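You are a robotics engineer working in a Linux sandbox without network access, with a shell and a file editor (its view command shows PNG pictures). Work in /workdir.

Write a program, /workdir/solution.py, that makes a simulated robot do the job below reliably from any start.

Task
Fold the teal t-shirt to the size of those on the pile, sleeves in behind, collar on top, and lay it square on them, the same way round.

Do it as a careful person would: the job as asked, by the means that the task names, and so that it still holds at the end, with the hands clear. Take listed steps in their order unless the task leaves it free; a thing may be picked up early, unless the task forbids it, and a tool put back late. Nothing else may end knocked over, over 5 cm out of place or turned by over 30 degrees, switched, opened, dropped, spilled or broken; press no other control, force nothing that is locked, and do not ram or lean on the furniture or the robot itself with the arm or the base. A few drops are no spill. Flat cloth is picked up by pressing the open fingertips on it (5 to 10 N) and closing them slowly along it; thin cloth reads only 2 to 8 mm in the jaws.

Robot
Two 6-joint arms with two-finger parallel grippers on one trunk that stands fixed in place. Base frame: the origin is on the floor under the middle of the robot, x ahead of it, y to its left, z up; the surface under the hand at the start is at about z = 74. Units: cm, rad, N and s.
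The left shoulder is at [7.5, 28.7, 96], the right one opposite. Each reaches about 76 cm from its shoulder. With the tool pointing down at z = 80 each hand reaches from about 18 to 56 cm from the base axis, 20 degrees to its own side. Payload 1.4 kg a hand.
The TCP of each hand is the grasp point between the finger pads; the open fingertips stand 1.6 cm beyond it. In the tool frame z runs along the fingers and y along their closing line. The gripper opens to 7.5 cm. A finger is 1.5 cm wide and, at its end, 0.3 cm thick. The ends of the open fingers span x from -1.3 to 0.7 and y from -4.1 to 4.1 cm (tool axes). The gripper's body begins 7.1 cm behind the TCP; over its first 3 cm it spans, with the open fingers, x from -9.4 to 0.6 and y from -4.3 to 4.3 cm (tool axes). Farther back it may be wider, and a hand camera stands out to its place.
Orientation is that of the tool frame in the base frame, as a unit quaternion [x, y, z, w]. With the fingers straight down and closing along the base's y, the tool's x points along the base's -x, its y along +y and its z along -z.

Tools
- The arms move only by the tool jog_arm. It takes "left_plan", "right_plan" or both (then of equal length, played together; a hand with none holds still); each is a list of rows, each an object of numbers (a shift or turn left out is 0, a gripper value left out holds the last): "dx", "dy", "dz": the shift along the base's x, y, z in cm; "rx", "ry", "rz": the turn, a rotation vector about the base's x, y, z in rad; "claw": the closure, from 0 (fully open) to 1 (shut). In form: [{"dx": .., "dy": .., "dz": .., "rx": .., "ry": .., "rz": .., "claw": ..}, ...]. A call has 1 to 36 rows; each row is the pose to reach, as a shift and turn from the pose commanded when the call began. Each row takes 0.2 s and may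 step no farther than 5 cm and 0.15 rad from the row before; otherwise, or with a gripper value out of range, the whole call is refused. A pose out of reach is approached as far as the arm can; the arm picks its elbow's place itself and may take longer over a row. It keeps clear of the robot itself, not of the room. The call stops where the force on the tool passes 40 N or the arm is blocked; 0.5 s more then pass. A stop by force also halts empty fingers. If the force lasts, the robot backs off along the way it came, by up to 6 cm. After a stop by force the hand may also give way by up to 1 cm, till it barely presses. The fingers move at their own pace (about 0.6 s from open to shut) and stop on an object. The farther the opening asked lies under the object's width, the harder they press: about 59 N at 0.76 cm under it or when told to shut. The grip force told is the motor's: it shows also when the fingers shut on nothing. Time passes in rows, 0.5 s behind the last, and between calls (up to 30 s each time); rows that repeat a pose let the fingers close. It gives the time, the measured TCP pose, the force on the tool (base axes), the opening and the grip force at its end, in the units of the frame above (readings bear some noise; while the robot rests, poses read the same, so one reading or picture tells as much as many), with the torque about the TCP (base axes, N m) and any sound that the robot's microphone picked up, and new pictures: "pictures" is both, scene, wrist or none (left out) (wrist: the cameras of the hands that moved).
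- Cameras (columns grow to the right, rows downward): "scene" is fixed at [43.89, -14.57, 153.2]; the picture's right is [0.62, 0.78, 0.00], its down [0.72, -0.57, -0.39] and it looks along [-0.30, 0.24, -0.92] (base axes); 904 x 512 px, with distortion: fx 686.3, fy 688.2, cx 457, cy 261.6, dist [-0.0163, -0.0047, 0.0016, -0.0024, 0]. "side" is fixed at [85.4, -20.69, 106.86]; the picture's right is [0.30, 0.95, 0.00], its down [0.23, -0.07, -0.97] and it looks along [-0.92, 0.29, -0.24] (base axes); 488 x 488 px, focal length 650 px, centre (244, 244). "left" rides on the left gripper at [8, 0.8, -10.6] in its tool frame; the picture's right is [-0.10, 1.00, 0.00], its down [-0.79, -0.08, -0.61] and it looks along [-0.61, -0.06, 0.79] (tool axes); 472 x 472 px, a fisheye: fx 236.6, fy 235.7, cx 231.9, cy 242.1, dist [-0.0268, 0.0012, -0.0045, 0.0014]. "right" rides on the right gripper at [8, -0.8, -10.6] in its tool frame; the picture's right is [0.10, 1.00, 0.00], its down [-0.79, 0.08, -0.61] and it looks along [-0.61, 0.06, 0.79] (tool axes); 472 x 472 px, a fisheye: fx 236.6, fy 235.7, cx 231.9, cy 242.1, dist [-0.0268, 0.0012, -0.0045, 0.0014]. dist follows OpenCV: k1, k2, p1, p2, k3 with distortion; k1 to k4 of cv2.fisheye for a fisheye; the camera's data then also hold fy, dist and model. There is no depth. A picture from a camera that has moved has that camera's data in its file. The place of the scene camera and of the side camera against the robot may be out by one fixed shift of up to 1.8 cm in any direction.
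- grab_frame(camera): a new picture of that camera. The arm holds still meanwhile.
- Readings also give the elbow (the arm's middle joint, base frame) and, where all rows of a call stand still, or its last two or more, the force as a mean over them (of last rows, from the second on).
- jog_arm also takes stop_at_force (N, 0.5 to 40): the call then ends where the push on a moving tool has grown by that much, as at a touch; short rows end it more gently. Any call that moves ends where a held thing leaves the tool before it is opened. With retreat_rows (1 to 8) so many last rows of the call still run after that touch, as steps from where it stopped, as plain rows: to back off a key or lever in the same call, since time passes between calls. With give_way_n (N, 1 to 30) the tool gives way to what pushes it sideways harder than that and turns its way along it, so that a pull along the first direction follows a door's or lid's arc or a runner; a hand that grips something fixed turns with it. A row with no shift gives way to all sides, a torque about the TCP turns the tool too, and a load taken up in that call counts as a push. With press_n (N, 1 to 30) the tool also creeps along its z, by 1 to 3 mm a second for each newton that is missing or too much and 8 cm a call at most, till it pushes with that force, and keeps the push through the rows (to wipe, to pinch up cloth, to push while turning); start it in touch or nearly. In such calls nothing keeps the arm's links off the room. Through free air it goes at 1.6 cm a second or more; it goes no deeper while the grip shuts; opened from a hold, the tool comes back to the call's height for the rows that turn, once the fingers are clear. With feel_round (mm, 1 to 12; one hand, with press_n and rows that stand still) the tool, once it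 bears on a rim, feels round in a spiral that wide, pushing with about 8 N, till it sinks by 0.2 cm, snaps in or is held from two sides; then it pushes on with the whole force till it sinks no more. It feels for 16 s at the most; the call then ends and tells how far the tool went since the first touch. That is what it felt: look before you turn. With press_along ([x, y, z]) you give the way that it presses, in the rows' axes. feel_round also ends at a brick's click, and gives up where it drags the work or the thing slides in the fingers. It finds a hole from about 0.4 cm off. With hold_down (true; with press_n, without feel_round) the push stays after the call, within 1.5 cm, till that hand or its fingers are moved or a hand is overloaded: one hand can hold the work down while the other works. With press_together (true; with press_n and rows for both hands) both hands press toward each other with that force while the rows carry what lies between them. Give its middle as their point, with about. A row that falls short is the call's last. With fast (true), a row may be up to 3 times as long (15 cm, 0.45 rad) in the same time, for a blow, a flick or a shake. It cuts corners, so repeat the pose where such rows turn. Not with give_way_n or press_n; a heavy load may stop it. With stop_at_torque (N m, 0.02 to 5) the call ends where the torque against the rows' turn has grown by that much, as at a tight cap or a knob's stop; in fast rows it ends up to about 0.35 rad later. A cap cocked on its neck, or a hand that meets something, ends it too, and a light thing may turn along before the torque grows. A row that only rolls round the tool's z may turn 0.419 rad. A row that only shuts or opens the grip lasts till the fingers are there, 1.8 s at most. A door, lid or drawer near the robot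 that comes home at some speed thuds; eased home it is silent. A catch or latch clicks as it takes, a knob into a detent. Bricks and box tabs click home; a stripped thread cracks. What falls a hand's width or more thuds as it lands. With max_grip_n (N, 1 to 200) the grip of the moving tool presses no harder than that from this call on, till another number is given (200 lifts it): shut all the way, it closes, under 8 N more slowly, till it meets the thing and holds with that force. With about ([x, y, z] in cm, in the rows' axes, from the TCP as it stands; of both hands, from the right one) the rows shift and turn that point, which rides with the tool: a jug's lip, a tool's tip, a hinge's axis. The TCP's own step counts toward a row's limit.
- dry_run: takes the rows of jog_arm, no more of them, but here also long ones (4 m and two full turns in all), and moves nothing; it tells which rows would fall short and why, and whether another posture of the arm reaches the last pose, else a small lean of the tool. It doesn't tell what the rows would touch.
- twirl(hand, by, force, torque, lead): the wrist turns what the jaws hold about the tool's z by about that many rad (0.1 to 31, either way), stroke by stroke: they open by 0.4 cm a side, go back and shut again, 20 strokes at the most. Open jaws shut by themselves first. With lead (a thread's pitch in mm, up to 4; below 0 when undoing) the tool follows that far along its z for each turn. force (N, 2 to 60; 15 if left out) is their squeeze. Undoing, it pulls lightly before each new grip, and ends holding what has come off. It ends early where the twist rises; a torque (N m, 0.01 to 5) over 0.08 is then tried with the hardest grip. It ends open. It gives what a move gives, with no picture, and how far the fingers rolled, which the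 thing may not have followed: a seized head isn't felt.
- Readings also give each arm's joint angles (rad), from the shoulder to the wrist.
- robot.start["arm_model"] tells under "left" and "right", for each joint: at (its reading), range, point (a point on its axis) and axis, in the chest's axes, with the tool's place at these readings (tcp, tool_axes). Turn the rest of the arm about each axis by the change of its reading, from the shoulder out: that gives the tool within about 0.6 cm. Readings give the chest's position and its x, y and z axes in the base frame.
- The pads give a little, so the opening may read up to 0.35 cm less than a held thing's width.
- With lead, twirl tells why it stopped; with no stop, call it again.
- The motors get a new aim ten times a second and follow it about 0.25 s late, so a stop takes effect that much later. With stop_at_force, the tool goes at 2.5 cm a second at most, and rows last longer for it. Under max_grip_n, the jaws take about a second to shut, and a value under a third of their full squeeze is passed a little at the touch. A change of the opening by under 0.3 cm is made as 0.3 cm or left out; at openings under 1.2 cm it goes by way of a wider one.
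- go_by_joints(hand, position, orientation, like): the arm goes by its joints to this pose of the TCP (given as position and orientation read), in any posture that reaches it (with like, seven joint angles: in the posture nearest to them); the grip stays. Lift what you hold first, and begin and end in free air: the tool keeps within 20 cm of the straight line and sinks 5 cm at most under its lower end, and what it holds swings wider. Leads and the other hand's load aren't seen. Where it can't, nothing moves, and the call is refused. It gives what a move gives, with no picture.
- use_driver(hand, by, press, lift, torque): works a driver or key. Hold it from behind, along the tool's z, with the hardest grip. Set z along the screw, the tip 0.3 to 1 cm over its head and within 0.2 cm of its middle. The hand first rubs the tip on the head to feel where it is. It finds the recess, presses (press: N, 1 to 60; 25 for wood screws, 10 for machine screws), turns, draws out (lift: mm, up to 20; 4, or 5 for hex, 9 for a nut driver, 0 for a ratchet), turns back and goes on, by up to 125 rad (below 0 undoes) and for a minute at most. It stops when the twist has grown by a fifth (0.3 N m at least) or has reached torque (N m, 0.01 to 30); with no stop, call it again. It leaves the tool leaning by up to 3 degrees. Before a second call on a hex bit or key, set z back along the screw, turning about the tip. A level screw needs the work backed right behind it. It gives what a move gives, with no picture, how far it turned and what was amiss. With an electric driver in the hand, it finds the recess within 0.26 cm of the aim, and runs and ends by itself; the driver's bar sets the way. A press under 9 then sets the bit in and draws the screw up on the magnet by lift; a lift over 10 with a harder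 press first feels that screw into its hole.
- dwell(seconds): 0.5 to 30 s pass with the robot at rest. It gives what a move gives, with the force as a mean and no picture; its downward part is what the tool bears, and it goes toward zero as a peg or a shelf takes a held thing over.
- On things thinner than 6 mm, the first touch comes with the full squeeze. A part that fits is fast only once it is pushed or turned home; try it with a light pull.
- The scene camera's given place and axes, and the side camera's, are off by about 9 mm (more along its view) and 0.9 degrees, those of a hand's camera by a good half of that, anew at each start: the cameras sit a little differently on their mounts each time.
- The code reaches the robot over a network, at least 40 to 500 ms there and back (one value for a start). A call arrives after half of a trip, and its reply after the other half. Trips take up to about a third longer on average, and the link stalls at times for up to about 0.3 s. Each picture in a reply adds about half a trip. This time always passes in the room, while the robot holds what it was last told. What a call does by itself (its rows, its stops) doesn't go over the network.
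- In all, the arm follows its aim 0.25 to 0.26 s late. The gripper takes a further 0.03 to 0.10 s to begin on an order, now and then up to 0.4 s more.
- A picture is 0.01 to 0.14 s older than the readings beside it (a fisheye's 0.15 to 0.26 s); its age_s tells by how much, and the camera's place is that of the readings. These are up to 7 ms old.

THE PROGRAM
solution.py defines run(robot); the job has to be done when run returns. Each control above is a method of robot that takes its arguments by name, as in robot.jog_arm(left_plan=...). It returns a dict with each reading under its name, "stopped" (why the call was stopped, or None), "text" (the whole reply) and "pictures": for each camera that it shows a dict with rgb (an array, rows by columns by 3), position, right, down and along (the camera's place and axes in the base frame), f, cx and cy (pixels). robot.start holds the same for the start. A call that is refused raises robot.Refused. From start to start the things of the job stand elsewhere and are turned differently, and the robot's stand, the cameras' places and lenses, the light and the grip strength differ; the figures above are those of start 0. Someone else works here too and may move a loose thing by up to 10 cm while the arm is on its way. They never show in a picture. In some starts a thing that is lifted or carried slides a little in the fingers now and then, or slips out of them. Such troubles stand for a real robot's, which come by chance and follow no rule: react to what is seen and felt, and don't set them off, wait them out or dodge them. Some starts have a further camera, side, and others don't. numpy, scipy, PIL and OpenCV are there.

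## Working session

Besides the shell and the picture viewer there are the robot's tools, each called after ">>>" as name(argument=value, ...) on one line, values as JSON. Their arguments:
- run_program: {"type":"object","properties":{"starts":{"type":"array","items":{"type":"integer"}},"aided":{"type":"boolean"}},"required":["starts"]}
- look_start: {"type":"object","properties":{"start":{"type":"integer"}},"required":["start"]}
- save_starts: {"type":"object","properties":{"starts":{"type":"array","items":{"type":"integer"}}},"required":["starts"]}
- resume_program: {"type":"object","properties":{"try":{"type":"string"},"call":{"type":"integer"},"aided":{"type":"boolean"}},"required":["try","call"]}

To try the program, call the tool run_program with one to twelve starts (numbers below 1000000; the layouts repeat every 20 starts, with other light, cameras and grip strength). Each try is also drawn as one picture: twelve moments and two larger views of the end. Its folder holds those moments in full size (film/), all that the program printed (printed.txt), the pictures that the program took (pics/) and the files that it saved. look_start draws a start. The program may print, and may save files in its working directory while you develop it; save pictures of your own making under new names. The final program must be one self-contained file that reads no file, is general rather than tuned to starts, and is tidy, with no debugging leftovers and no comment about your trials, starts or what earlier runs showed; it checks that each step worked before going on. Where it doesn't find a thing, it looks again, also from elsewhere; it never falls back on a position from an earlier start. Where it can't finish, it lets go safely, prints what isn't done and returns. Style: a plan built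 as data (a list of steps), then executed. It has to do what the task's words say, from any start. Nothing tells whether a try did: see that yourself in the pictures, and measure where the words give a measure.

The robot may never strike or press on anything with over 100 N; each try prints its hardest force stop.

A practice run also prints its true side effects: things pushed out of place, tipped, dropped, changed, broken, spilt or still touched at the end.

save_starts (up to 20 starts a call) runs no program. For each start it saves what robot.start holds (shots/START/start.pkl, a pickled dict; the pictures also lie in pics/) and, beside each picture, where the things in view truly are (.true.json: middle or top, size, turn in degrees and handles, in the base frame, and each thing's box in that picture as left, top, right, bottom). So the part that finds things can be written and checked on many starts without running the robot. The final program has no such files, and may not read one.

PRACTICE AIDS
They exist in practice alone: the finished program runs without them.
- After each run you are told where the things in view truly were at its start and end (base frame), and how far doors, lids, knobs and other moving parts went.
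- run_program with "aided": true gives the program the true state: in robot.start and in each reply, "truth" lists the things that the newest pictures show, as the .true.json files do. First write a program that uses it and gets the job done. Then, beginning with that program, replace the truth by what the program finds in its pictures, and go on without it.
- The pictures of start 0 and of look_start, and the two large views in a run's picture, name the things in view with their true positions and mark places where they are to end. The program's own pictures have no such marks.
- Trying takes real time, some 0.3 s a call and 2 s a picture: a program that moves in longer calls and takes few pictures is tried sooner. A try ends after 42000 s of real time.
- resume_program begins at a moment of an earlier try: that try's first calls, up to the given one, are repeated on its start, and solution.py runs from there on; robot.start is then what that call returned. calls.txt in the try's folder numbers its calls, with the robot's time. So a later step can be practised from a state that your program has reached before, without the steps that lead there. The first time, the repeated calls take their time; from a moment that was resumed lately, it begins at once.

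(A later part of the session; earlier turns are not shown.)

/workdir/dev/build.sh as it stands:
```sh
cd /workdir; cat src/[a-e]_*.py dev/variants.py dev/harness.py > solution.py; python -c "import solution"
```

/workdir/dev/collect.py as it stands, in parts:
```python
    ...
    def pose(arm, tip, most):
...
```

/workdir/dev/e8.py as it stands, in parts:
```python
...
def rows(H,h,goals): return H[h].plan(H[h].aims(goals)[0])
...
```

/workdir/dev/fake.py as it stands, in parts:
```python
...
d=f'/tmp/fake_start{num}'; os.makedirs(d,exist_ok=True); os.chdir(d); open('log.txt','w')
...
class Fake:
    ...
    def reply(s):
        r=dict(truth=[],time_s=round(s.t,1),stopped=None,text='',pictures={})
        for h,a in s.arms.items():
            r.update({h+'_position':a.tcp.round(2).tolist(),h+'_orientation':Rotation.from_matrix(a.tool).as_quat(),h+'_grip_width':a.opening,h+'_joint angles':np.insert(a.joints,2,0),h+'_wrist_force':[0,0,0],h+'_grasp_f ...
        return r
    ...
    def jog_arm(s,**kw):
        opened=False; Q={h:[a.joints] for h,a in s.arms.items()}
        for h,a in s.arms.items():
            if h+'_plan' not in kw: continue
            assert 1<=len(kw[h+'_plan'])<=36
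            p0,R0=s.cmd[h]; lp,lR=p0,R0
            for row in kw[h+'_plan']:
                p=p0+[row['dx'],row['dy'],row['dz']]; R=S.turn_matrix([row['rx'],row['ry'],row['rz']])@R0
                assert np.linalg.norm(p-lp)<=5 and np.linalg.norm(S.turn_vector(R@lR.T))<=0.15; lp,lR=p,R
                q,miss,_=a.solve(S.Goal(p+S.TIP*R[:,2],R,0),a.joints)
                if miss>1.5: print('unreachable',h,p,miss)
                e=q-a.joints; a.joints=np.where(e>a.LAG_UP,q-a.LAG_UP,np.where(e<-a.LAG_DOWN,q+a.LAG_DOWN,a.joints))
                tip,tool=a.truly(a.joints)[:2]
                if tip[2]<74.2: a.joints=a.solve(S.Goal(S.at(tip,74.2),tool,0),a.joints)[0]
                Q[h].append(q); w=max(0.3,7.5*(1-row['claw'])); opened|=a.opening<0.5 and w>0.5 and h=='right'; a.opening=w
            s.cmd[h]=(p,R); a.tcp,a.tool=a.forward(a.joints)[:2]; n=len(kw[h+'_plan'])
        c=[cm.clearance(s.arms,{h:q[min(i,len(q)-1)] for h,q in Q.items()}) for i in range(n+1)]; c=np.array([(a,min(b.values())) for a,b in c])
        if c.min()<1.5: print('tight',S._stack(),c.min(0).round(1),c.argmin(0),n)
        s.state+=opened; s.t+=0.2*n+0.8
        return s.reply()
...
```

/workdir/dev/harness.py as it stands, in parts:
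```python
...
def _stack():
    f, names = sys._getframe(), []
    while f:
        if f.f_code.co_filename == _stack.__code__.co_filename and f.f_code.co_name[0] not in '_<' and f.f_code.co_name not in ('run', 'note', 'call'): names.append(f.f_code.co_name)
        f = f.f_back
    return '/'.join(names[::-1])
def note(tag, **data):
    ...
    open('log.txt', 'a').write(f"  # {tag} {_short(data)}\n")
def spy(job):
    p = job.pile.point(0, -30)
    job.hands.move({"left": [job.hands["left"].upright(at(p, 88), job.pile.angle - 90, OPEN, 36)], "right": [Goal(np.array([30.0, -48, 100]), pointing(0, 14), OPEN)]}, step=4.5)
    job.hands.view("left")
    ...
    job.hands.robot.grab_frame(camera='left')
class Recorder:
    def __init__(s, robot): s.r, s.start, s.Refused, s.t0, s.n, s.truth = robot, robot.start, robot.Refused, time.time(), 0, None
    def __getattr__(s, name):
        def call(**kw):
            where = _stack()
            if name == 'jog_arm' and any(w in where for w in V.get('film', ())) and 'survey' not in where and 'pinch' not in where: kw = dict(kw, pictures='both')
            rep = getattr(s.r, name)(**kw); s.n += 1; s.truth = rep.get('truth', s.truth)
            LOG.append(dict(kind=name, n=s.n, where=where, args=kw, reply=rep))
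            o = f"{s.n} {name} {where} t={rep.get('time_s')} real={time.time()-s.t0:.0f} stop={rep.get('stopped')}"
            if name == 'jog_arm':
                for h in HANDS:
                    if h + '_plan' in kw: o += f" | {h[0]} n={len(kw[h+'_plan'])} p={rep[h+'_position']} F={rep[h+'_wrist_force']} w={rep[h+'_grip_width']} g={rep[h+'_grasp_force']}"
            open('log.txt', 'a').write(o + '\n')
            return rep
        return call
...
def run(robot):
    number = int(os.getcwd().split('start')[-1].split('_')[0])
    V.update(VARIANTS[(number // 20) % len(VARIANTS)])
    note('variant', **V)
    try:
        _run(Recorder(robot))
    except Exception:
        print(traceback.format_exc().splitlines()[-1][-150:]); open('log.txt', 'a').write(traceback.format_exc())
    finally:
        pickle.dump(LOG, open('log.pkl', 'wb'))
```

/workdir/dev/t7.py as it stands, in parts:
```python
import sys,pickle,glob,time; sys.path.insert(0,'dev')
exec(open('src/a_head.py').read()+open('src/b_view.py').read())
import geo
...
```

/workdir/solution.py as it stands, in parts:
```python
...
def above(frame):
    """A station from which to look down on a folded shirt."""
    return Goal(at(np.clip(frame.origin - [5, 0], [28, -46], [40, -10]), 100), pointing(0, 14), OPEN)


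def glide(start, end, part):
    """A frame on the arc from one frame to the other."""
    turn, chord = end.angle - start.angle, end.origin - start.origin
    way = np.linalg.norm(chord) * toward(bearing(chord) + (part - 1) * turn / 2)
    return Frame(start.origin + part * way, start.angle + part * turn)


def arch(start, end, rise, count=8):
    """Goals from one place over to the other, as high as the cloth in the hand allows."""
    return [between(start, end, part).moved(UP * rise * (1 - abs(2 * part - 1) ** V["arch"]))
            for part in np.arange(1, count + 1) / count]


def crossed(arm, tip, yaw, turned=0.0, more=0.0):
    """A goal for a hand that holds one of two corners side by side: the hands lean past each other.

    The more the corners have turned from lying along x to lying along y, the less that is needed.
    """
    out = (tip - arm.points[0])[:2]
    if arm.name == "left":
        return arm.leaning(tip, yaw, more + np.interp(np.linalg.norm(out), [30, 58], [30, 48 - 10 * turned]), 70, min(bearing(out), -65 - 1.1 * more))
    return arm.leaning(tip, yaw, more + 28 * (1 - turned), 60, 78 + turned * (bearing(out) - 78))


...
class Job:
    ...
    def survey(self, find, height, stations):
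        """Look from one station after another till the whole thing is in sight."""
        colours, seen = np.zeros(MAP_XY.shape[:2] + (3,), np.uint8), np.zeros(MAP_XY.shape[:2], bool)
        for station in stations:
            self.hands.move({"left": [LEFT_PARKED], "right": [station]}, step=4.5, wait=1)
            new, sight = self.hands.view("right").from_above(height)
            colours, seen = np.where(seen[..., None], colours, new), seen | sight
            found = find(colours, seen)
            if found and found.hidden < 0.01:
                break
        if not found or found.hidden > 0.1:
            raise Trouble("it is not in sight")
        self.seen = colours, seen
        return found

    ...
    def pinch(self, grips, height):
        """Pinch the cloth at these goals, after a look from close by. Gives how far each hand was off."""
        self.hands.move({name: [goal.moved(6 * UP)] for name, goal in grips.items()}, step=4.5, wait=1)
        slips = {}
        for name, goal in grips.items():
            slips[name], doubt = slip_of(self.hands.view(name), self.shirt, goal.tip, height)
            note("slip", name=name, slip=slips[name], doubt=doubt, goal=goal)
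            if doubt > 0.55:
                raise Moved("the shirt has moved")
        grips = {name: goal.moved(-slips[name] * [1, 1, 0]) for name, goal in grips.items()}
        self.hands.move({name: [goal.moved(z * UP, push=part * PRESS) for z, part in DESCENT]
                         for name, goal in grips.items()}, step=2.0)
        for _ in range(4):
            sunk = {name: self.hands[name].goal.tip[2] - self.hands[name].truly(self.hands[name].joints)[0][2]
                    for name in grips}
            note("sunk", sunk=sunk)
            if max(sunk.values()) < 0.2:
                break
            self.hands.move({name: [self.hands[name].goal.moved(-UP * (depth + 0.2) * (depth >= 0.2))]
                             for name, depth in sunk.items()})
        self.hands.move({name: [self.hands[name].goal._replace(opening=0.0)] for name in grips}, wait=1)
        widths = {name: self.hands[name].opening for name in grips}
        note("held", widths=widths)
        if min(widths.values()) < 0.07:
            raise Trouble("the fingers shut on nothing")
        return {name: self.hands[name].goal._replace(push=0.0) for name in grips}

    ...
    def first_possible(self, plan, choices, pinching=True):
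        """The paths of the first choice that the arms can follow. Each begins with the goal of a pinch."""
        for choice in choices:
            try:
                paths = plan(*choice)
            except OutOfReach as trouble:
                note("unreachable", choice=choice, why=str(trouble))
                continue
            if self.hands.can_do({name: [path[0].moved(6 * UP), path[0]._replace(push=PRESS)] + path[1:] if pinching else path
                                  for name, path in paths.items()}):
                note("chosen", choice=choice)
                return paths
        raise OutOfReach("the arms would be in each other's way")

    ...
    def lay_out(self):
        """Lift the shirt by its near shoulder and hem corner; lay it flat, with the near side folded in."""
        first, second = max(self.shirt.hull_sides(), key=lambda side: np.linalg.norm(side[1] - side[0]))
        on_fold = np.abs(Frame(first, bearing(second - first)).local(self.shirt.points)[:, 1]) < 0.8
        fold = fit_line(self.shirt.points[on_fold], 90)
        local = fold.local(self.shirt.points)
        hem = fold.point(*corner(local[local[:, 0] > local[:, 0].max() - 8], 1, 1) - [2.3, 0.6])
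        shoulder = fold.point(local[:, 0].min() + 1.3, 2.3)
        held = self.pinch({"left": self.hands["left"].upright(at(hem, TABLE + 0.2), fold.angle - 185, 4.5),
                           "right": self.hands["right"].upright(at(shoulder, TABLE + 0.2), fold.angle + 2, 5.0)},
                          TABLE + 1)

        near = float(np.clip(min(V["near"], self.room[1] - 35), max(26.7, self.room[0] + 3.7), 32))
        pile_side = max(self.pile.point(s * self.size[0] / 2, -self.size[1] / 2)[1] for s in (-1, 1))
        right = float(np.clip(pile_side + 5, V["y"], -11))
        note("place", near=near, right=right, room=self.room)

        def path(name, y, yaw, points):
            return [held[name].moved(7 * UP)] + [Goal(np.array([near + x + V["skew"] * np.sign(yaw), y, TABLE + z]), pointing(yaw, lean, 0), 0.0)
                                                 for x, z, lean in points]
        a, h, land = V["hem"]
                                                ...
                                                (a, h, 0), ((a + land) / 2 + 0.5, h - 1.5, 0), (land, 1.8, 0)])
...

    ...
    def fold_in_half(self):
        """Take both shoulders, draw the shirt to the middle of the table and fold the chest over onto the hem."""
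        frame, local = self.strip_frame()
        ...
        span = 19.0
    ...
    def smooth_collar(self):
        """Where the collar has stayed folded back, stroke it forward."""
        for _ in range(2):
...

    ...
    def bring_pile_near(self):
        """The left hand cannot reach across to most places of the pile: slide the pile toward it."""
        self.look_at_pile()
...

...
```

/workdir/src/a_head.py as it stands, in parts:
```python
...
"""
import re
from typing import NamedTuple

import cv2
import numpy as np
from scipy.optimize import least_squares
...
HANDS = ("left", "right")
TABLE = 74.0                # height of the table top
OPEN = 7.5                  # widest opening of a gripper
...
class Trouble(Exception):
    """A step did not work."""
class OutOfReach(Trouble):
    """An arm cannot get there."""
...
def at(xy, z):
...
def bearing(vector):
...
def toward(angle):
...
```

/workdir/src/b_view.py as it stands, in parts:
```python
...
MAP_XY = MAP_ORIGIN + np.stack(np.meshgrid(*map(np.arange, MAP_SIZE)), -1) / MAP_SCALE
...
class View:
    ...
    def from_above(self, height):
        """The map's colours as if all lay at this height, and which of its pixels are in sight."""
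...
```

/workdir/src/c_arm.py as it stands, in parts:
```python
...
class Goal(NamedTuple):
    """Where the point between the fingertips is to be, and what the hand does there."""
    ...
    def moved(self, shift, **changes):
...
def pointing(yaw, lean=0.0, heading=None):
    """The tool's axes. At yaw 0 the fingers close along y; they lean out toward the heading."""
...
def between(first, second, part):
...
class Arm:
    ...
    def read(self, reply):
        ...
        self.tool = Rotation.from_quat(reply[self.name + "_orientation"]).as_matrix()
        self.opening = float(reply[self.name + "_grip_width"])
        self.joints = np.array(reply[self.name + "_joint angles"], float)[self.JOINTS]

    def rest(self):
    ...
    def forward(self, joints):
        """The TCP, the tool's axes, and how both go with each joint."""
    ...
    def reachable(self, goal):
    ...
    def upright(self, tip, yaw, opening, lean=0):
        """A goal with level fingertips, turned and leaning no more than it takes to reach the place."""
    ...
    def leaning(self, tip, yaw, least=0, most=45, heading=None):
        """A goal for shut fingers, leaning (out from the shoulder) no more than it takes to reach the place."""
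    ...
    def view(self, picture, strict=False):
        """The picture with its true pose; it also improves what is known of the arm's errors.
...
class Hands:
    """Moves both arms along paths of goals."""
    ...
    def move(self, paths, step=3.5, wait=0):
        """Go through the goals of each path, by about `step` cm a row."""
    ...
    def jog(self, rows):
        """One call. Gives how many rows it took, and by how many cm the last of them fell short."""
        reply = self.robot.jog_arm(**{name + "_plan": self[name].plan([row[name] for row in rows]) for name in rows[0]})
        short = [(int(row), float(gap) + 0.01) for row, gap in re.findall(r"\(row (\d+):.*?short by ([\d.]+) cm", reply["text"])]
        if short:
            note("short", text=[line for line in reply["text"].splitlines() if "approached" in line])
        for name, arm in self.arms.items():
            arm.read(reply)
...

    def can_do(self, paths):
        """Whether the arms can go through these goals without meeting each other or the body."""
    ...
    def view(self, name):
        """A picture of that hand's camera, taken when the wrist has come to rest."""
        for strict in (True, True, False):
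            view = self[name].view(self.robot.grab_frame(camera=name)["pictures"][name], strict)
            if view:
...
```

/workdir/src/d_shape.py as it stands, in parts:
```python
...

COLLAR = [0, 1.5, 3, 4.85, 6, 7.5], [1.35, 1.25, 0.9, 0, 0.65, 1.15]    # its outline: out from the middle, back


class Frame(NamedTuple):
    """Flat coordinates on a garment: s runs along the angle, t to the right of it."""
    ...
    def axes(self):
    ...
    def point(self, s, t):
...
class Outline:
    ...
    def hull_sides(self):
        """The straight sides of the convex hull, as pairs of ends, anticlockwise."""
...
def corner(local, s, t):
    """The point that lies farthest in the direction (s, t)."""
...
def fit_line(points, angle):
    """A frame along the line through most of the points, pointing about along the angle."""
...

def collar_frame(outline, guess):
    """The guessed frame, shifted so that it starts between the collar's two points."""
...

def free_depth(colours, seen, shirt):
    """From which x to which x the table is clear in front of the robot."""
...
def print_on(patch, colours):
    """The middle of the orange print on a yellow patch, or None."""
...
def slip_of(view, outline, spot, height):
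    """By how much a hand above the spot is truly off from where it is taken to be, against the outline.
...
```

```bash
cd /workdir; cat > src/e_job.py <<'E'
# ------------------------------------------------------------------ the job

UP = np.array([0, 0, 1.0])
SIDES = {"left": -1, "right": 1}    # on which side of the shirt each hand holds it
PILE_TOP = TABLE + 4.2
PRESS = 7.0                         # N on the fingertips while they pinch
TOLERANCE = 2.5                     # of the folded shirt's size and edges against the pile's

LEFT_PARKED = Goal(np.array([33.0, 36, 93]), pointing(-30, 5), OPEN)
SHIRT_VIEWS = [Goal(np.array([30.0, -3, 101]), pointing(5, 22), OPEN),
               Goal(np.array([36.0, -7, 99]), pointing(22, 22), OPEN),
               Goal(np.array([36.0, -14, 99]), pointing(0, 22), OPEN)]
FOLDED_VIEWS = [Goal(np.array([32.0, -1, 99]), pointing(5, 13), OPEN),
                Goal(np.array([28.0, -8, 101]), pointing(0, 10), OPEN)] + SHIRT_VIEWS
PILE_VIEWS = [Goal(np.array([34.0, -37, 99]), pointing(0, 15), OPEN),
              Goal(np.array([38.0, -30, 100]), pointing(-10, 22), OPEN),
              Goal(np.array([30.0, -44, 100]), pointing(0, 14), OPEN),
              Goal(np.array([30.0, -22, 100]), pointing(0, 14), OPEN)]

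# Coming down on the cloth: height, share of the press.
DESCENT = [(2.5, 0), (1.5, 0), (0.8, 0), (0.3, 0), (-0.1, 0), (-0.1, 0.33), (-0.1, 0.67), (-0.1, 1)]
# Letting go, so that the held end falls over forward: how far on, height.
BRUSH = [(0.5, 0), (1.2, 0), (2.0, 0.2), (3.5, 0.8), (2.5, 9)]
# Laying the shirt out, for the near hem corner and the near shoulder: ahead of the near edge's place, height, lean.
LAYING = {"left": [(18.8, 24, 25), (26.8, 39.5, 50), (26.8, 39.5, 50), (24.8, 31, 40), (6.8, 16.5, 10),
                   (-3.6, 5.4, 0), (-0.45, 3.9, 0), (1.7, 1.8, 0)],
          "right": [(21.1, 23, 25), (29.1, 38.5, 50), (29.1, 38.5, 50), (27.1, 28, 40), (9.1, 11.5, 10),
                    (3.1, 3, 0), (2.4, 2, 0), (2.1, 1.6, 0)]}
FAR_FOLD = {"left": 19.5, "right": 18.4}    # how far from the near edge the hem and the sleeve are folded over
# Bringing the shoulders over: short of their place, height, share of the turning over, share of the last pose.
OVER = [(24, 17, 0.35, 0), (16.2, 17, 0.57, 0), (9.5, 11, 0.75, 0.3), (2.9, 5, 0.92, 0.8), (0, 2.8, 1, 1)]
LAND_LEAN = {"left": 20, "right": -13}
HALF_OVER = 0.8
BOTH_LAYERS = 39.6                          # the lengths of the halved shirt's two layers together
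HOLD = {"left": (1.8, 2.4), "right": (2.2, 2.0)}    # where it is carried: in from the hem, in from the side
CARRY_GRIPS = [((-160, 28), (-15, 24)), ((-165, 32), (-10, 28)), ((-145, 32), (-25, 28))]    # yaw, lean
# Letting go on the pile: forward, outward, height.
SLIP_OUT = [(0, 0.5, 0), (0.2, 1.5, 0), (0.5, 2.5, 0.5), (0.5, 2.8, 9)]
SLIP_OPEN = 3.5
AHEAD, ASIDE, SWAY, TAUT = 0.8, -0.2, -0.6, 1.2


def require(condition, fault):
    if not condition:
        raise Trouble(fault)


def above(frame):
    """A station from which to look down on a folded shirt."""
    return Goal(at(np.clip(frame.origin - [5, 0], [28, -46], [40, -10]), 100), pointing(0, 14), OPEN)


def glide(start, end, part):
    """A frame on the arc from one frame to the other."""
    turn, chord = end.angle - start.angle, end.origin - start.origin
    way = np.linalg.norm(chord) * toward(bearing(chord) + (part - 1) * turn / 2)
    return Frame(start.origin + part * way, start.angle + part * turn)


def arch(start, end, rise):
    """Goals from one place over to the other, as high as the cloth in the hand allows."""
    return [between(start, end, part).moved(UP * rise * (1 - abs(2 * part - 1) ** 1.5))
            for part in np.linspace(0, 1, 9)[1:]]


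def brushed(path, way, opening=3.5):
    """The path, and then goals that open the fingers and brush the held end over, along the way."""
    return path + [path[-1].moved(at(far * way, high), opening=opening) for far, high in BRUSH]


def crossed(arm, tip, yaw, turned=0.0, more=0.0):
    """A goal for a hand that holds one of two corners side by side: the hands lean past each other.

    The more the corners have turned from lying along x to lying along y, the less that is needed.
    """
    out = (tip - arm.points[0])[:2]
    if arm.name == "left":
        least = more + np.interp(np.linalg.norm(out), [30, 58], [30, 48 - 10 * turned])
        return arm.leaning(tip, yaw, least, 70, min(bearing(out), -65 - 1.1 * more))
    return arm.leaning(tip, yaw, more + 28 * (1 - turned), 60, 78 + turned * (bearing(out) - 78))


class Job:
    """What is known of the scene, and the steps of the work with their checks."""

    def __init__(self, robot):
        self.hands = Hands(robot)
        for name in HANDS:
            if name in robot.start["pictures"]:
                self.hands[name].view(robot.start["pictures"][name])
        self.room = -np.inf, np.inf     # from which x to which x the table is clear
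        self.seen = None                # the last map: its colours, and what of it was in sight
        self.shirt = None               # the shirt's outline
        self.pile = self.size = None    # a frame from the pile's middle toward its collar; its length and width
        self.home = None                # that frame before the pile was slid
        self.beneath = None             # that frame in the shirt's, once the shirt hides the pile

    # -------------------------------------------------------------- looking

    def survey(self, what, find, height, stations):
        """Look from one station after another till the whole thing is in sight."""
        colours, seen = np.zeros(MAP_XY.shape[:2] + (3,), np.uint8), np.zeros(MAP_XY.shape[:2], bool)
        for station in stations:
            self.hands.move({"left": [LEFT_PARKED], "right": [station]}, step=4.5, wait=1)
            new, sight = self.hands.view("right").from_above(height)
            colours, seen = np.where(seen[..., None], colours, new), seen | sight
            found = find(colours, seen)
            if found and found.hidden < 0.01:
                break
        require(found and found.hidden < 0.1, f"the {what} is not in sight")
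        self.seen = colours, seen
        return found

    def look_at_shirt(self, height, stations):
        self.shirt = self.survey("shirt", partial(find_shirt, farthest=self.room[1]), height, stations)

    def look_at_pile(self):
        stations = ([above(self.pile)] if self.pile else []) + PILE_VIEWS
        if self.beneath:
            self.look_at_shirt(PILE_TOP + 0.8, stations)
            box = self.shirt.box(self.pile.angle)[0]
            self.pile = Frame(box.point(*self.beneath.origin), box.angle + self.beneath.angle)
        else:
            outline = self.survey("pile", find_pile, PILE_TOP - 1.2, stations)
            box, *size = outline.box(bearing(outline.centre - print_on(outline, self.seen[0])))
            self.pile, self.size = Frame(box.point(0.6, -0.15), box.angle - 1.3), np.array(size) + [1.2, 0.8]
        note("pile", pile=self.pile, size=self.size)

    def shirt_frame(self):
        """A frame along the shirt's folded near edge, from the collar toward the hem, and the outline in it."""
        s, t = Frame(self.shirt.centre, 90).local(self.shirt.points).T
        edge = fit_line(self.shirt.points[(s > s.min() + 7) & (s < s.max() - 4) & (t < 0)], 90)
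        frame = Frame(edge.point(edge.local(self.shirt.points)[:, 0].min(), 0), edge.angle)
        return frame, frame.local(self.shirt.points)

    def collar_end(self):
        """A frame from the foot of the halved shirt's print, and places across it where the chest ends too soon."""
        box = self.shirt.box(90)[0]
        frame = Frame(box.point(box.local(self.shirt.print)[:, 0].min(), 0), box.angle)
        s, t = frame.local(self.shirt.points).T
        places = np.linspace(-7, 7, 8)
        ends = np.array([s[np.abs(t - place) < 0.8].max(initial=0) for place in places])
        note("collar", ends=ends)
        return frame, places[ends < 13.6]

    # -------------------------------------------------------------- handling

    def first_possible(self, plan, choices, pinching=True):
        """The paths of the first choice that the arms can follow."""
        for choice in choices:
            try:
                paths = plan(*choice)
            except OutOfReach:
                note("unreachable", choice=choice)
                continue
            if self.hands.can_do({name: [path[0].moved(6 * UP), path[0]._replace(push=PRESS)] * pinching + path
                                  for name, path in paths.items()}):
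                note("chosen", choice=choice)
                return paths
        raise OutOfReach("the arms cannot get there together")

    def aim_at(self, grips, height):
        """Look at these places on the shirt from close above. Gives the shift that puts each hand right."""
        self.hands.move({name: [goal.moved(6 * UP)] for name, goal in grips.items()}, step=4.5, wait=1)
        shifts = {}
        for name, goal in grips.items():
            slip, doubt = slip_of(self.hands.view(name), self.shirt, goal.tip, height)
            note("slip", name=name, slip=slip, doubt=doubt, goal=goal)
            require(doubt < 0.55 and np.linalg.norm(slip[:2]) < 3.5, "the shirt is not where it was seen")
            shifts[name] = at(-slip, 0)
        return shifts

    def pinch(self, grips):
        """Press the open fingertips on the cloth and shut them."""
        self.hands.move({name: [goal.moved(z * UP, push=part * PRESS) for z, part in DESCENT]
                         for name, goal in grips.items()}, step=2.0)
        for _ in range(4):
            light = [name for name in grips if self.hands[name].force[2] < PRESS]
            if light:
                self.hands.move({name: [self.hands[name].goal.moved(-0.4 * UP)] for name in light})
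        self.hands.move({name: [self.hands[name].goal._replace(opening=0.0)] for name in grips}, wait=1)
        note("held", widths={name: self.hands[name].opening for name in grips})
        require(all(self.hands[name].opening > 0.07 for name in grips), "the fingers shut on nothing")

    def handle(self, paths, height, legs):
        """Pinch the cloth at the first goal of each path, and follow the rest in legs of (goals, cm a row).

        If the cloth slips or a hand is stopped before the last two legs, what is still held is laid back.
        """
        shifts = self.aim_at({name: path[0] for name, path in paths.items()}, height)
        paths = {name: [goal.moved(shifts[name]) for goal in path] for name, path in paths.items()}
        self.pinch({name: path[0] for name, path in paths.items()})
        done = 1
        for number, (count, step) in enumerate(legs):
            try:
                self.hands.move({name: path[done:done + count] for name, path in paths.items()}, step)
            except Trouble:
                if number < len(legs) - 2:
                    self.hands.move({name: path[done - 1:0:-1] + [path[0].moved(2 * UP, opening=0.0)]
                                     for name, path in paths.items()})
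                raise
            done += count

    def clear_hands(self):
        """Open the hands where they are, and lift them."""
        goals = {name: self.hands[name].goal for name in HANDS}
        goals = {name: goal._replace(opening=max(goal.opening, 3.5), push=0.0) for name, goal in goals.items()}
        with suppress(Trouble):
            self.hands.move({name: [goal, goal, goal.moved(UP * max(TABLE + 15 - goal.tip[2], 0))]
                             for name, goal in goals.items()})

    def slide_pile(self, end):
        """Push the pile by the lowest shirt's side, with both fingers of the right hand, till its frame is there."""
        arm, start, turn = self.hands["right"], self.pile, end.angle - self.pile.angle
        along, across = Frame(start.origin, start.angle + turn / 2).local(end.origin)
        side, half = -np.sign(across), self.size[1] / 2
        s = np.clip(side * (half * along / across + 90 * np.radians(turn) / abs(across)), -6.2, 6.2)

        def goal(flip, lean, part, gap, z):
            frame = glide(start, end, part)
            tip, out = at(frame.point(s, side * (half + 0.6 + gap)), TABLE + z), frame.angle - 90 * side
            if lean:
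                return arm.reachable(Goal(tip, pointing(out + flip, lean, out + 180), OPEN))
            tool = arm.leaning(tip, out + flip).tool
            opening = 2 / max(abs(tool[2, 1]), 2 / OPEN)
            return Goal(tip + UP * abs(tool[2, 1]) * opening / 2, tool, opening)

        stages = [(0, 3, 10), (0, 3, 2), (0, 1.5, 1.8)] + [(part, 0, 1.25) for part in np.linspace(0, 1, 5)]
        stages += [(1, 2.5, 1.8), (1, 3, 11)]
        path = self.first_possible(lambda *hand: {"right": [goal(*hand, *stage) for stage in stages]},
                                   [(0, 25), (0, 15), (180, 35), (0, 6), (0, 0), (180, 0)], pinching=False)["right"]
        self.hands.move({"right": path[:2]}, step=4)
        self.hands.move({"right": path[2:]}, step=2)
        self.pile = end

    # -------------------------------------------------------------- the steps and their checks

    def find_things(self):
        self.look_at_pile()
        self.look_at_shirt(TABLE + 1, SHIRT_VIEWS)
        self.room = free_depth(*self.seen, self.shirt)
        self.hands.view("left")

    def check_found(self):
        require(self.pile and self.shirt, "the shirt or the pile is not in sight")

    def lay_out(self):
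        """Lift the shirt by its near shoulder and hem corner; lay it flat, with the near side folded in."""
        first, second = max(self.shirt.hull_sides(), key=lambda side: np.linalg.norm(side[1] - side[0]))
        on_fold = np.abs(Frame(first, bearing(second - first)).local(self.shirt.points)[:, 1]) < 0.8
        fold = fit_line(self.shirt.points[on_fold], 90)
        local = fold.local(self.shirt.points)
        hem = corner(local[local[:, 0] > local[:, 0].max() - 8], 1, 1)
        require(np.ptp(local[:, 0]) > 36 and hem[1] < 21, "the shirt's near hem corner does not show")
        grips = {"left": (hem - [2.3, 0.6], fold.angle - 185, 4.5),
                 "right": ((local[:, 0].min() + 1.3, 2.3), fold.angle + 2, 5.0)}

        near = np.clip(min(28, self.room[1] - 35), max(26.7, self.room[0] + 3.7), 32)
        pile_side = max(self.pile.point(s * self.size[0] / 2, -self.size[1] / 2)[1] for s in (-1, 1))
        shoulder = np.clip(pile_side + 5.5, -14, -10.5)
        note("place", near=near, shoulder=shoulder, room=self.room)
        paths = {}
        for name, y, way in (("left", shoulder + 38.3, toward(0)), ("right", shoulder, 0.7 * toward(180))):
            spot, yaw, opening = grips[name]
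            grip = self.hands[name].upright(at(fold.point(*spot), TABLE + 0.2), yaw, opening)
            paths[name] = brushed([grip, grip.moved(7 * UP, opening=0.0)] + [
                Goal(np.array([near + x, y, TABLE + z]), pointing(90 * SIDES[name], lean, 0), 0.0)
                for x, z, lean in LAYING[name]], way)
        self.handle(paths, TABLE + 1, [(4, 4.5), (5, 3.5), (5, 3)])

    def check_laid_out(self):
        self.look_at_shirt(TABLE + 0.5, SHIRT_VIEWS)
        s, t = self.shirt_frame()[1].T
        note("laid", length=s.max(), width=t[s > 26].max(initial=0), sleeve=t[s < 24].max(), area=self.shirt.area)
        require(38 < s.max() < 48 and 22 < t[s > 26].max() < 32 and self.shirt.area > 950, "the shirt is not flat")

    def fold_far_side(self):
        """Fold in the far hem corner and the far sleeve, or the one of them that is still out."""
        frame, local = self.shirt_frame()
        hem = corner(local[local[:, 0] > local[:, 0].max() - 12], 1, 1) - [2.0, 0.6]
        cuff = corner(local[local[:, 0] < 24], -0.2, 1) + [1.0, -1.0]
        cuff[1] -= np.clip(frame.point(*cuff)[0] + 3.5 - self.room[1], 0, 6)
        note("flat", frame=frame, hem=hem, cuff=cuff)
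        paths = {}
        for name, (s, t), yaw, last in (("left", hem, -180, -180), ("right", cuff, -18, 0)):
            span = t - 1.5 - FAR_FOLD[name]
            if span > 1:
                grip = self.hands[name].upright(at(frame.point(s, t), TABLE + 0.2), frame.angle + yaw, 4.5)
                end = Goal(at(frame.point(s, FAR_FOLD[name] - span + 1.3), TABLE + 2.2),
                           pointing(frame.angle + last, 25, frame.angle - 90), 0.0)
                paths[name] = brushed([grip] + arch(grip, end, 0.8 * span), toward(frame.angle + 90))
        require(paths, "there is no corner to fold the far side by")
        self.handle(paths, TABLE + 0.5, [(8, 3), (5, 3)])

    def check_strip(self):
        self.look_at_shirt(TABLE + 0.8, FOLDED_VIEWS)
        s, t = self.shirt_frame()[1].T
        note("strip", length=s.max(), widths=[t[np.abs(s - place) < 2].max(initial=0) for place in (7, 15, 23, 31, 39)])
        require(38 < s.max() < 48, "the shirt is rucked up")
        require(t.max() < self.size[1] + 4.5, "the far side sticks out")

    def fold_in_half(self):
        """Take both shoulders, draw the shirt to the middle of the table and fold the chest over onto the hem."""
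        frame, local = self.shirt_frame()
        s, t = local.T
        require(s.max() > 38, "the shirt does not lie at its full length")
        spots = {name: corner(local[s < 8], -0.6, side) + [0.6, -0.8 * side] for name, side in SIDES.items()}
        first = np.mean([spot[0] for spot in spots.values()])
        hem = np.median(s[(s > s.max() - 4) & (t > 2) & (t < 16)])
        drag = np.clip(frame.point(hem, 9)[1] - 9, 8, 22)
        land = hem - drag + HALF_OVER - first
        note("half", frame=frame, spots=spots, hem=hem, drag=drag, land=land)
        stages = [(first - 0.5, 5, 0, 0), (first - drag + 6, 15, 0, 0)]
        stages += [(land - short, z, over, last) for short, z, over, last in OVER]

        def plan(outward, *hands):
            paths = {}
            for name, (yaw, lean), spread in zip(HANDS, hands, (0, 1)):
                arm, (s, t), yaw = self.hands[name], spots[name], yaw + frame.angle - 90
                path = [arm.upright(at(frame.point(s, t), TABLE + 0.3), yaw, 3.6, lean)]
                for along, z, over, last in stages:
                    place = frame.point(along + (1 - 2 * over) * (s - first), t + (1 - last) * outward + last * spread)
                    path.append(crossed(arm, at(place, TABLE + z), yaw, more=last * LAND_LEAN[name]))
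                paths[name] = brushed(path, toward(frame.angle), 3.0)
            return paths

        choices = [(outward, *hands) for outward in (0, 2, 4) for hands in (((-70, 20), (72, 24)), ((-85, 28), (80, 20)))]
        self.handle(self.first_possible(plan, choices), TABLE + 0.8, [(2, 3), (2, 3), (3, 3), (5, 3)])

    def check_halved(self):
        self.look_at_shirt(TABLE + 1.5, FOLDED_VIEWS)
        _, length, width = self.shirt.box(90)
        note("halved", length=length, width=width)
        require(17 < length < 28 and width < 26 and len(self.shirt.print) > 40, "the chest does not lie on the hem")

    def smooth_collar(self):
        """Where the collar has stayed folded back, stroke it forward."""
        frame, short = self.collar_end()
        if len(short) > 1:
            t = np.clip(short.mean(), -3.5, 3.5)
            path = [self.hands["right"].upright(at(frame.point(s, t), TABLE + z), frame.angle - 10, 7.0, 35)
                    for s, z in ((0, 11), (0.5, 4.5), (2, 3), (9, 3), (15, 2.7), (18, 3), (18.5, 12))]
            for leg in (path[:3], path[3:4], path[4:]):
                self.hands.move({"right": leg}, step=2.5)
            self.check_halved()

    def check_collar(self):
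        require(len(self.collar_end()[1]) <= 1, "the collar is folded back")

    def unhandiness(self, pile):
        """By how many cm a pile with this frame lies too far, too near or too close to the shirt to lay it there."""
        length, width = self.size
        nearest = min(pile.point(s * length / 2, t * width / 2)[0] for s in (-1, 1) for t in (-1, 1))
        front, back = (np.linalg.norm(pile.point(s, 2 - width / 2) - self.hands["left"].points[0, :2])
                       for s in (length / 2 - 2, -length / 2))
        gap = (-pile.local(self.shirt.points[::4])[:, 1]).min() - width / 2
        return np.maximum([front - 64, back - 59, max(26, self.room[0] + 1) - nearest, 2 - gap], 0) @ [1, 0.5, 0.7, 2]

    def bring_pile_near(self):
        """The left hand cannot reach across to most places of the pile: slide the pile toward it."""
        self.look_at_pile()
        self.home = self.home or self.pile
        for _ in range(3):
            origin, angle = self.pile
            ends = [(far + 0.2 * abs(turn) + 0.1 * abs(drift),
                     Frame(origin + far * toward(angle + turn / 2 + 90 + drift), angle + turn))
                    for far in range(2, 28) for drift in range(-20, 21, 5) for turn in range(-40, 61, 4)
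                    if abs(9.5 * np.tan(np.radians(drift)) + 90 * np.radians(turn) / far) < 9]
            end = min(ends, key=lambda end: end[0] + 8 * self.unhandiness(end[1]))[1]
            note("handy", now=self.pile, bad=self.unhandiness(self.pile), end=end, then=self.unhandiness(end))
            if self.unhandiness(self.pile) < self.unhandiness(end) + 1.2:
                break
            self.slide_pile(end)
            self.look_at_pile()

    def check_pile_near(self):
        require(self.unhandiness(self.pile) < 6, "the pile is out of the left hand's reach")

    def carry_over(self):
        """Pinch all layers below both shoulders, lift the folded shirt and draw it onto the pile."""
        require(not self.beneath, "the shirt cannot be taken up from the pile again")
        box, length, _ = self.shirt.box(90)
        local, whole, spots = box.local(self.shirt.points), max(length, 21), {}
        for name, side in SIDES.items():
            s = BOTH_LAYERS - whole - HOLD[name][0] - length / 2
            edge = np.median(local[(np.abs(local[:, 0] - s + 1) < 1.5) & (side * local[:, 1] > 5), 1])
            spots[name] = np.array([s, edge - side * HOLD[name][1]])
        s = np.mean([spot[0] for spot in spots.values()])
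        hang = s + length / 2
        start = Frame(box.point(s, 0), box.angle)
        place = Frame(self.pile.point(hang - whole / 2 + AHEAD, ASIDE), self.pile.angle)
        note("carry", box=box, length=length, width=_, spots=spots, pile=self.pile)

        # The hands' middle, their height, the share of the turn to the pile's way round, how far the shirt hangs.
        lifted, hung = start.point(-0.6 * hang, 0), place.point(-1 - hang, SWAY)
        stages = [(start.point(-0.5, 0), TABLE + 6, 0, 0), (start.point(-0.3 * hang, 0), TABLE + 0.75 * hang, 0, 0.3),
                  (lifted, TABLE + hang + 3, 0.1, 0.6)]
        stages += [(lifted + part * (hung - lifted), PILE_TOP + hang + 2.5, turn, 1)
                   for part, turn in ((0.3, 0.45), (0.65, 0.85), (1, 1))]
        stages += [(place.origin + part * (hung - place.origin), PILE_TOP + z, 1, hangs) for part, z, hangs in (
            (1, hang - 0.5, 1), (0.65, 0.75 * hang, 1), (0.3, 0.5 * hang, 0.6), (0.09, 4.5, 0.2), (0, 2, 0))]

        def plan(*hands):
            paths = {}
            for (name, side), (yaw, lean) in zip(SIDES.items(), hands):
                arm, (ahead, t) = self.hands[name], spots[name] - [s, 0]
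                opening = 2 * HOLD[name][1] + 1.4
                path = [arm.upright(at(start.point(ahead, t), TABLE + 0.6), start.angle + yaw, opening, lean)]
                for middle, z, turn, hangs in stages:
                    frame = Frame(middle, start.angle + turn * (place.angle - start.angle))
                    tip = at(frame.point(ahead * (1 - hangs), t + side * (TAUT + 0.5 * hangs)), z + ahead * hangs)
                    if name == "right" and turn == 1:
                        path.append(arm.leaning(tip, frame.angle + yaw, 32 - 19 * hangs, 60, frame.angle))
                    else:
                        path.append(crossed(arm, tip, frame.angle + yaw, turn ** 2))
                paths[name] = path + [path[-1].moved(at(np.array([on, side * out]) @ place.axes(), z), opening=SLIP_OPEN)
                                      for on, out, z in SLIP_OUT]
            return paths

        self.handle(self.first_possible(plan, CARRY_GRIPS), TABLE + 1.5, [(3, 3), (3, 3), (3, 3), (2, 3), (4, 3)])

    def check_on_pile(self):
        self.look_at_shirt(PILE_TOP + 0.8, [above(self.pile)] + PILE_VIEWS)
        box, *size = self.shirt.box(self.pile.angle)
        if np.linalg.norm(box.origin - self.pile.origin) > 15:
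            self.check_halved()
            self.look_at_pile()
            raise Trouble("the shirt still lies on the table")
        self.beneath = Frame(box.local(self.pile.origin), self.pile.angle - box.angle)
        excess = size - self.size
        note("placed", beneath=self.beneath, excess=excess)
        require(np.abs(excess).max() < TOLERANCE, "the shirt is not folded to the pile's size")
        require((np.abs(self.beneath.origin) + np.abs(excess) / 2).max() < TOLERANCE and abs(self.beneath.angle) < 12,
                "the shirt does not lie square on the pile")

    def put_pile_back(self):
        if self.home and abs(self.pile.local(self.home.origin)[1]) > 2:
            self.slide_pile(self.home)

    def check_pile_back(self):
        if self.home:
            self.look_at_pile()
            off = self.pile.local(self.home.origin)
            note("back", off=off, turn=self.home.angle - self.pile.angle)
            require(abs(off[1]) <= 2 and np.linalg.norm(off) < 4.5 and abs(self.home.angle - self.pile.angle) < 25,
                    "the pile is not back in its place")


# ------------------------------------------------------------------ the plan

class Step(NamedTuple):
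    what: str
    do: Callable
    check: Callable
    anyway: bool = False    # done also after an earlier step has failed


PLAN = [
    Step("find the shirt and the pile", Job.find_things, Job.check_found),
    Step("lay the shirt out, its near side folded in", Job.lay_out, Job.check_laid_out),
    Step("fold the far side in", Job.fold_far_side, Job.check_strip),
    Step("fold the shirt in half", Job.fold_in_half, Job.check_halved),
    Step("smooth the collar", Job.smooth_collar, Job.check_collar),
    Step("slide the pile into reach of both hands", Job.bring_pile_near, Job.check_pile_near),
    Step("lay the shirt square on the pile", Job.carry_over, Job.check_on_pile),
    Step("slide the pile back to its place", Job.put_pile_back, Job.check_pile_back, anyway=True),
]


def fault_in(action, job):
    """Do it. If it goes wrong, free the hands and give the reason."""
    try:
        action(job)
    except (Trouble, ValueError, IndexError, cv2.error) as trouble:
        note("trouble", text=traceback.format_exc()[-700:])
        job.clear_hands()
        return str(trouble) if isinstance(trouble, Trouble) else "the shirt's outline cannot be made out"
    return None


def attempt(step, job):
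    """Do the step till its check passes, three times at most. Gives what is then still amiss, or None."""
    for _ in range(3):
        mishap = fault_in(step.do, job)
        if mishap:
            print(f"While trying to {step.what}: {mishap}.")
        fault = fault_in(step.check, job)
        if not fault:
            break
    return fault


def run(robot):
    job, undone = Job(robot), []
    for step in PLAN:
        fault = attempt(step, job) if step.anyway or not undone else "an earlier step failed"
        if fault:
            undone.append(f"Not done: {step.what} ({fault}).")
    print("\n".join(undone) or "The shirt lies folded on the pile.")
E
python - <<'E'
import re
p='src/a_head.py'; s=open(p).read()
s=s.replace("import re\nfrom typing import NamedTuple\n","import re\nfrom contextlib import suppress\nfrom functools import partial\nfrom typing import Callable, NamedTuple\n"); open(p,'w').write(s)
p='src/c_arm.py'; s=open(p).read()
s=s.replace('''        self.opening = float(reply[self.name + "_grip_width"])
''','''        self.opening = float(reply[self.name + "_grip_width"])
        self.force = np.array(reply[self.name + "_wrist_force"], float)
''')
s=s.replace('''        reply = self.robot.jog_arm(**{name + "_plan": self[name].plan([row[name] for row in rows]) for name in rows[0]})
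        short = [(int(row), float(gap) + 0.01) for row, gap in re.findall(r"\\(row (\\d+):.*?short by ([\\d.]+) cm", reply["text"])]
        if short:
            note("short", text=[line for line in reply["text"].splitlines() if "approached" in line])
''','''        plans = {name + "_plan": self[name].plan([row[name] for row in rows]) for name in rows[0]}
        try:
            reply = self.robot.jog_arm(**plans)
        except self.robot.Refused as refusal:
            raise Trouble(f"a move was refused: {refusal}") from refusal
        short = [(int(row), float(gap) + 0.01)
                 for row, gap in re.findall(r"\\(row (\\d+):.*?short by ([\\d.]+) cm", reply["text"])]
        short and note("short", text=[line for line in reply["text"].splitlines() if "approached" in line])
''')
open(p,'w').write(s)
p='src/d_shape.py'; s=open(p).read()
s=s.replace('''COLLAR = [0, 1.5, 3, 4.85, 6, 7.5], [1.35, 1.25, 0.9, 0, 0.65, 1.15]    # its outline: out from the middle, back


''','')
a=s.index('def collar_frame'); b=s.index('def free_depth'); s=s[:a]+s[b:]
open(p,'w').write(s)
p='dev/harness.py'; s=open(p).read()
a=s.index('def spy(job)'); b=s.index('class Recorder'); s=s[:a]+s[b:]
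s=s.replace("and 'survey' not in where and 'pinch' not in where","and 'survey' not in where and 'pinch' not in where and 'aim_at' not in where")
s=s.replace("""    note('variant', **V)""","""    globals().update({k: v for k, v in V.items() if k.isupper()})
    note('variant', **V)""")
s=s.replace("not in ('run', 'note', 'call')","not in ('run', 'note', 'call', 'attempt', 'fault_in')")
open(p,'w').write(s)
E
cat > dev/variants.py <<'E'

V = dict(film=('carry_over', 'smooth_collar'))
OUT = [(0.3, 0.3, 0), (0.8, 0.8, 0), (1.5, 1.5, 0.7), (1.5, 1.5, 9)]
G55 = dict(CARRY_GRIPS=[((-145, 28), (-35, 24)), ((-145, 32), (-35, 28)), ((-165, 32), (-10, 28))], SLIP_OUT=OUT, SLIP_OPEN=5.5)
FLOP = dict(LAND_LEAN={"left": 0, "right": 0})
VARIANTS = [{}, G55, {}, FLOP, {}, G55, {}, dict(FLOP, **G55), {}, G55, FLOP, {}]
E
sh dev/build.sh; grep -n "note(" src/*.py | grep -v "^[^:]*:[0-9]*: *note(" ; sed -i "s/h+'_wrist_force':\[0,0,0\]/h+'_wrist_force':[0,0,9]/" dev/fake.py; python dev/fake.py 0 3000 2>&1 | grep -v "jog_arm\|miss\|grab_frame" | cut -c1-250 | tail -40
```

```text
src/c_arm.py:239:        short and note("short", text=[line for line in reply["text"].splitlines() if "approached" in line])
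tight fold_far_side/handle/move/jog [10.6  1. ] [6 4] 7
The shirt lies folded on the pile.
ght': [0.24, 0.21, 0.06]}
  # slip {'name': 'left', 'slip': [-0.04, -0.72, 0.68], 'doubt': 0.0, 'goal': [27.65, 5.3, 74.6]}
  # slip {'name': 'right', 'slip': [-0.14, 0.09, 0.5], 'doubt': 0.0, 'goal': [41.75, 4.9, 74.6]}
  # held {'widths': {'left': 0.3, 'right': 0.3}}
  # placed {'beneath': [[0.94, -0.05], -1.0], 'excess': [-1.39, -1.83]}
  # pile {'pile': [[37.74, -30.01], 9.08], 'size': [21.69, 17.99]}
  # back {'off': [0.01, -0.01], 'turn': 0.0}
```

```bash
cd /workdir; python - <<'E'
p='src/e_job.py'; s=open(p).read()
a=s.index('        If the cloth slips or a hand is stopped'); b=s.index('    def clear_hands')
s=s[:a]+'''        The last leg lets go. If the cloth slips or a hand is stopped before, what is still held is laid down:
        where it was, or, in the last leg but one, where it was to go.
        """
        shifts = self.aim_at({name: path[0] for name, path in paths.items()}, height)
        paths = {name: [goal.moved(shifts[name]) for goal in path] for name, path in paths.items()}
        self.pinch({name: path[0] for name, path in paths.items()})
        done = 1
        for left_over, (count, step) in zip(range(len(legs) - 1, -1, -1), legs):
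            try:
                self.hands.move({name: path[done:done + count] for name, path in paths.items()}, step)
            except Trouble:
                if left_over == 1:
                    self.hands.move({name: path[done + count - 1:] for name, path in paths.items()})
                elif left_over:
                    self.hands.move({name: path[done - 1:0:-1] + [path[0].moved(2 * UP, opening=0.0)]
                                     for name, path in paths.items()})
                raise
            done += count

'''+s[b:]
open(p,'w').write(s)
E
sh dev/build.sh; python dev/fake.py 60 300 2>&1 | head -3
```

```text
tight fold_far_side/handle/move/jog [10.6  1. ] [6 4] 7
The shirt lies folded on the pile.
59] F=[0, 0, 9] w=7.5 g=0
```

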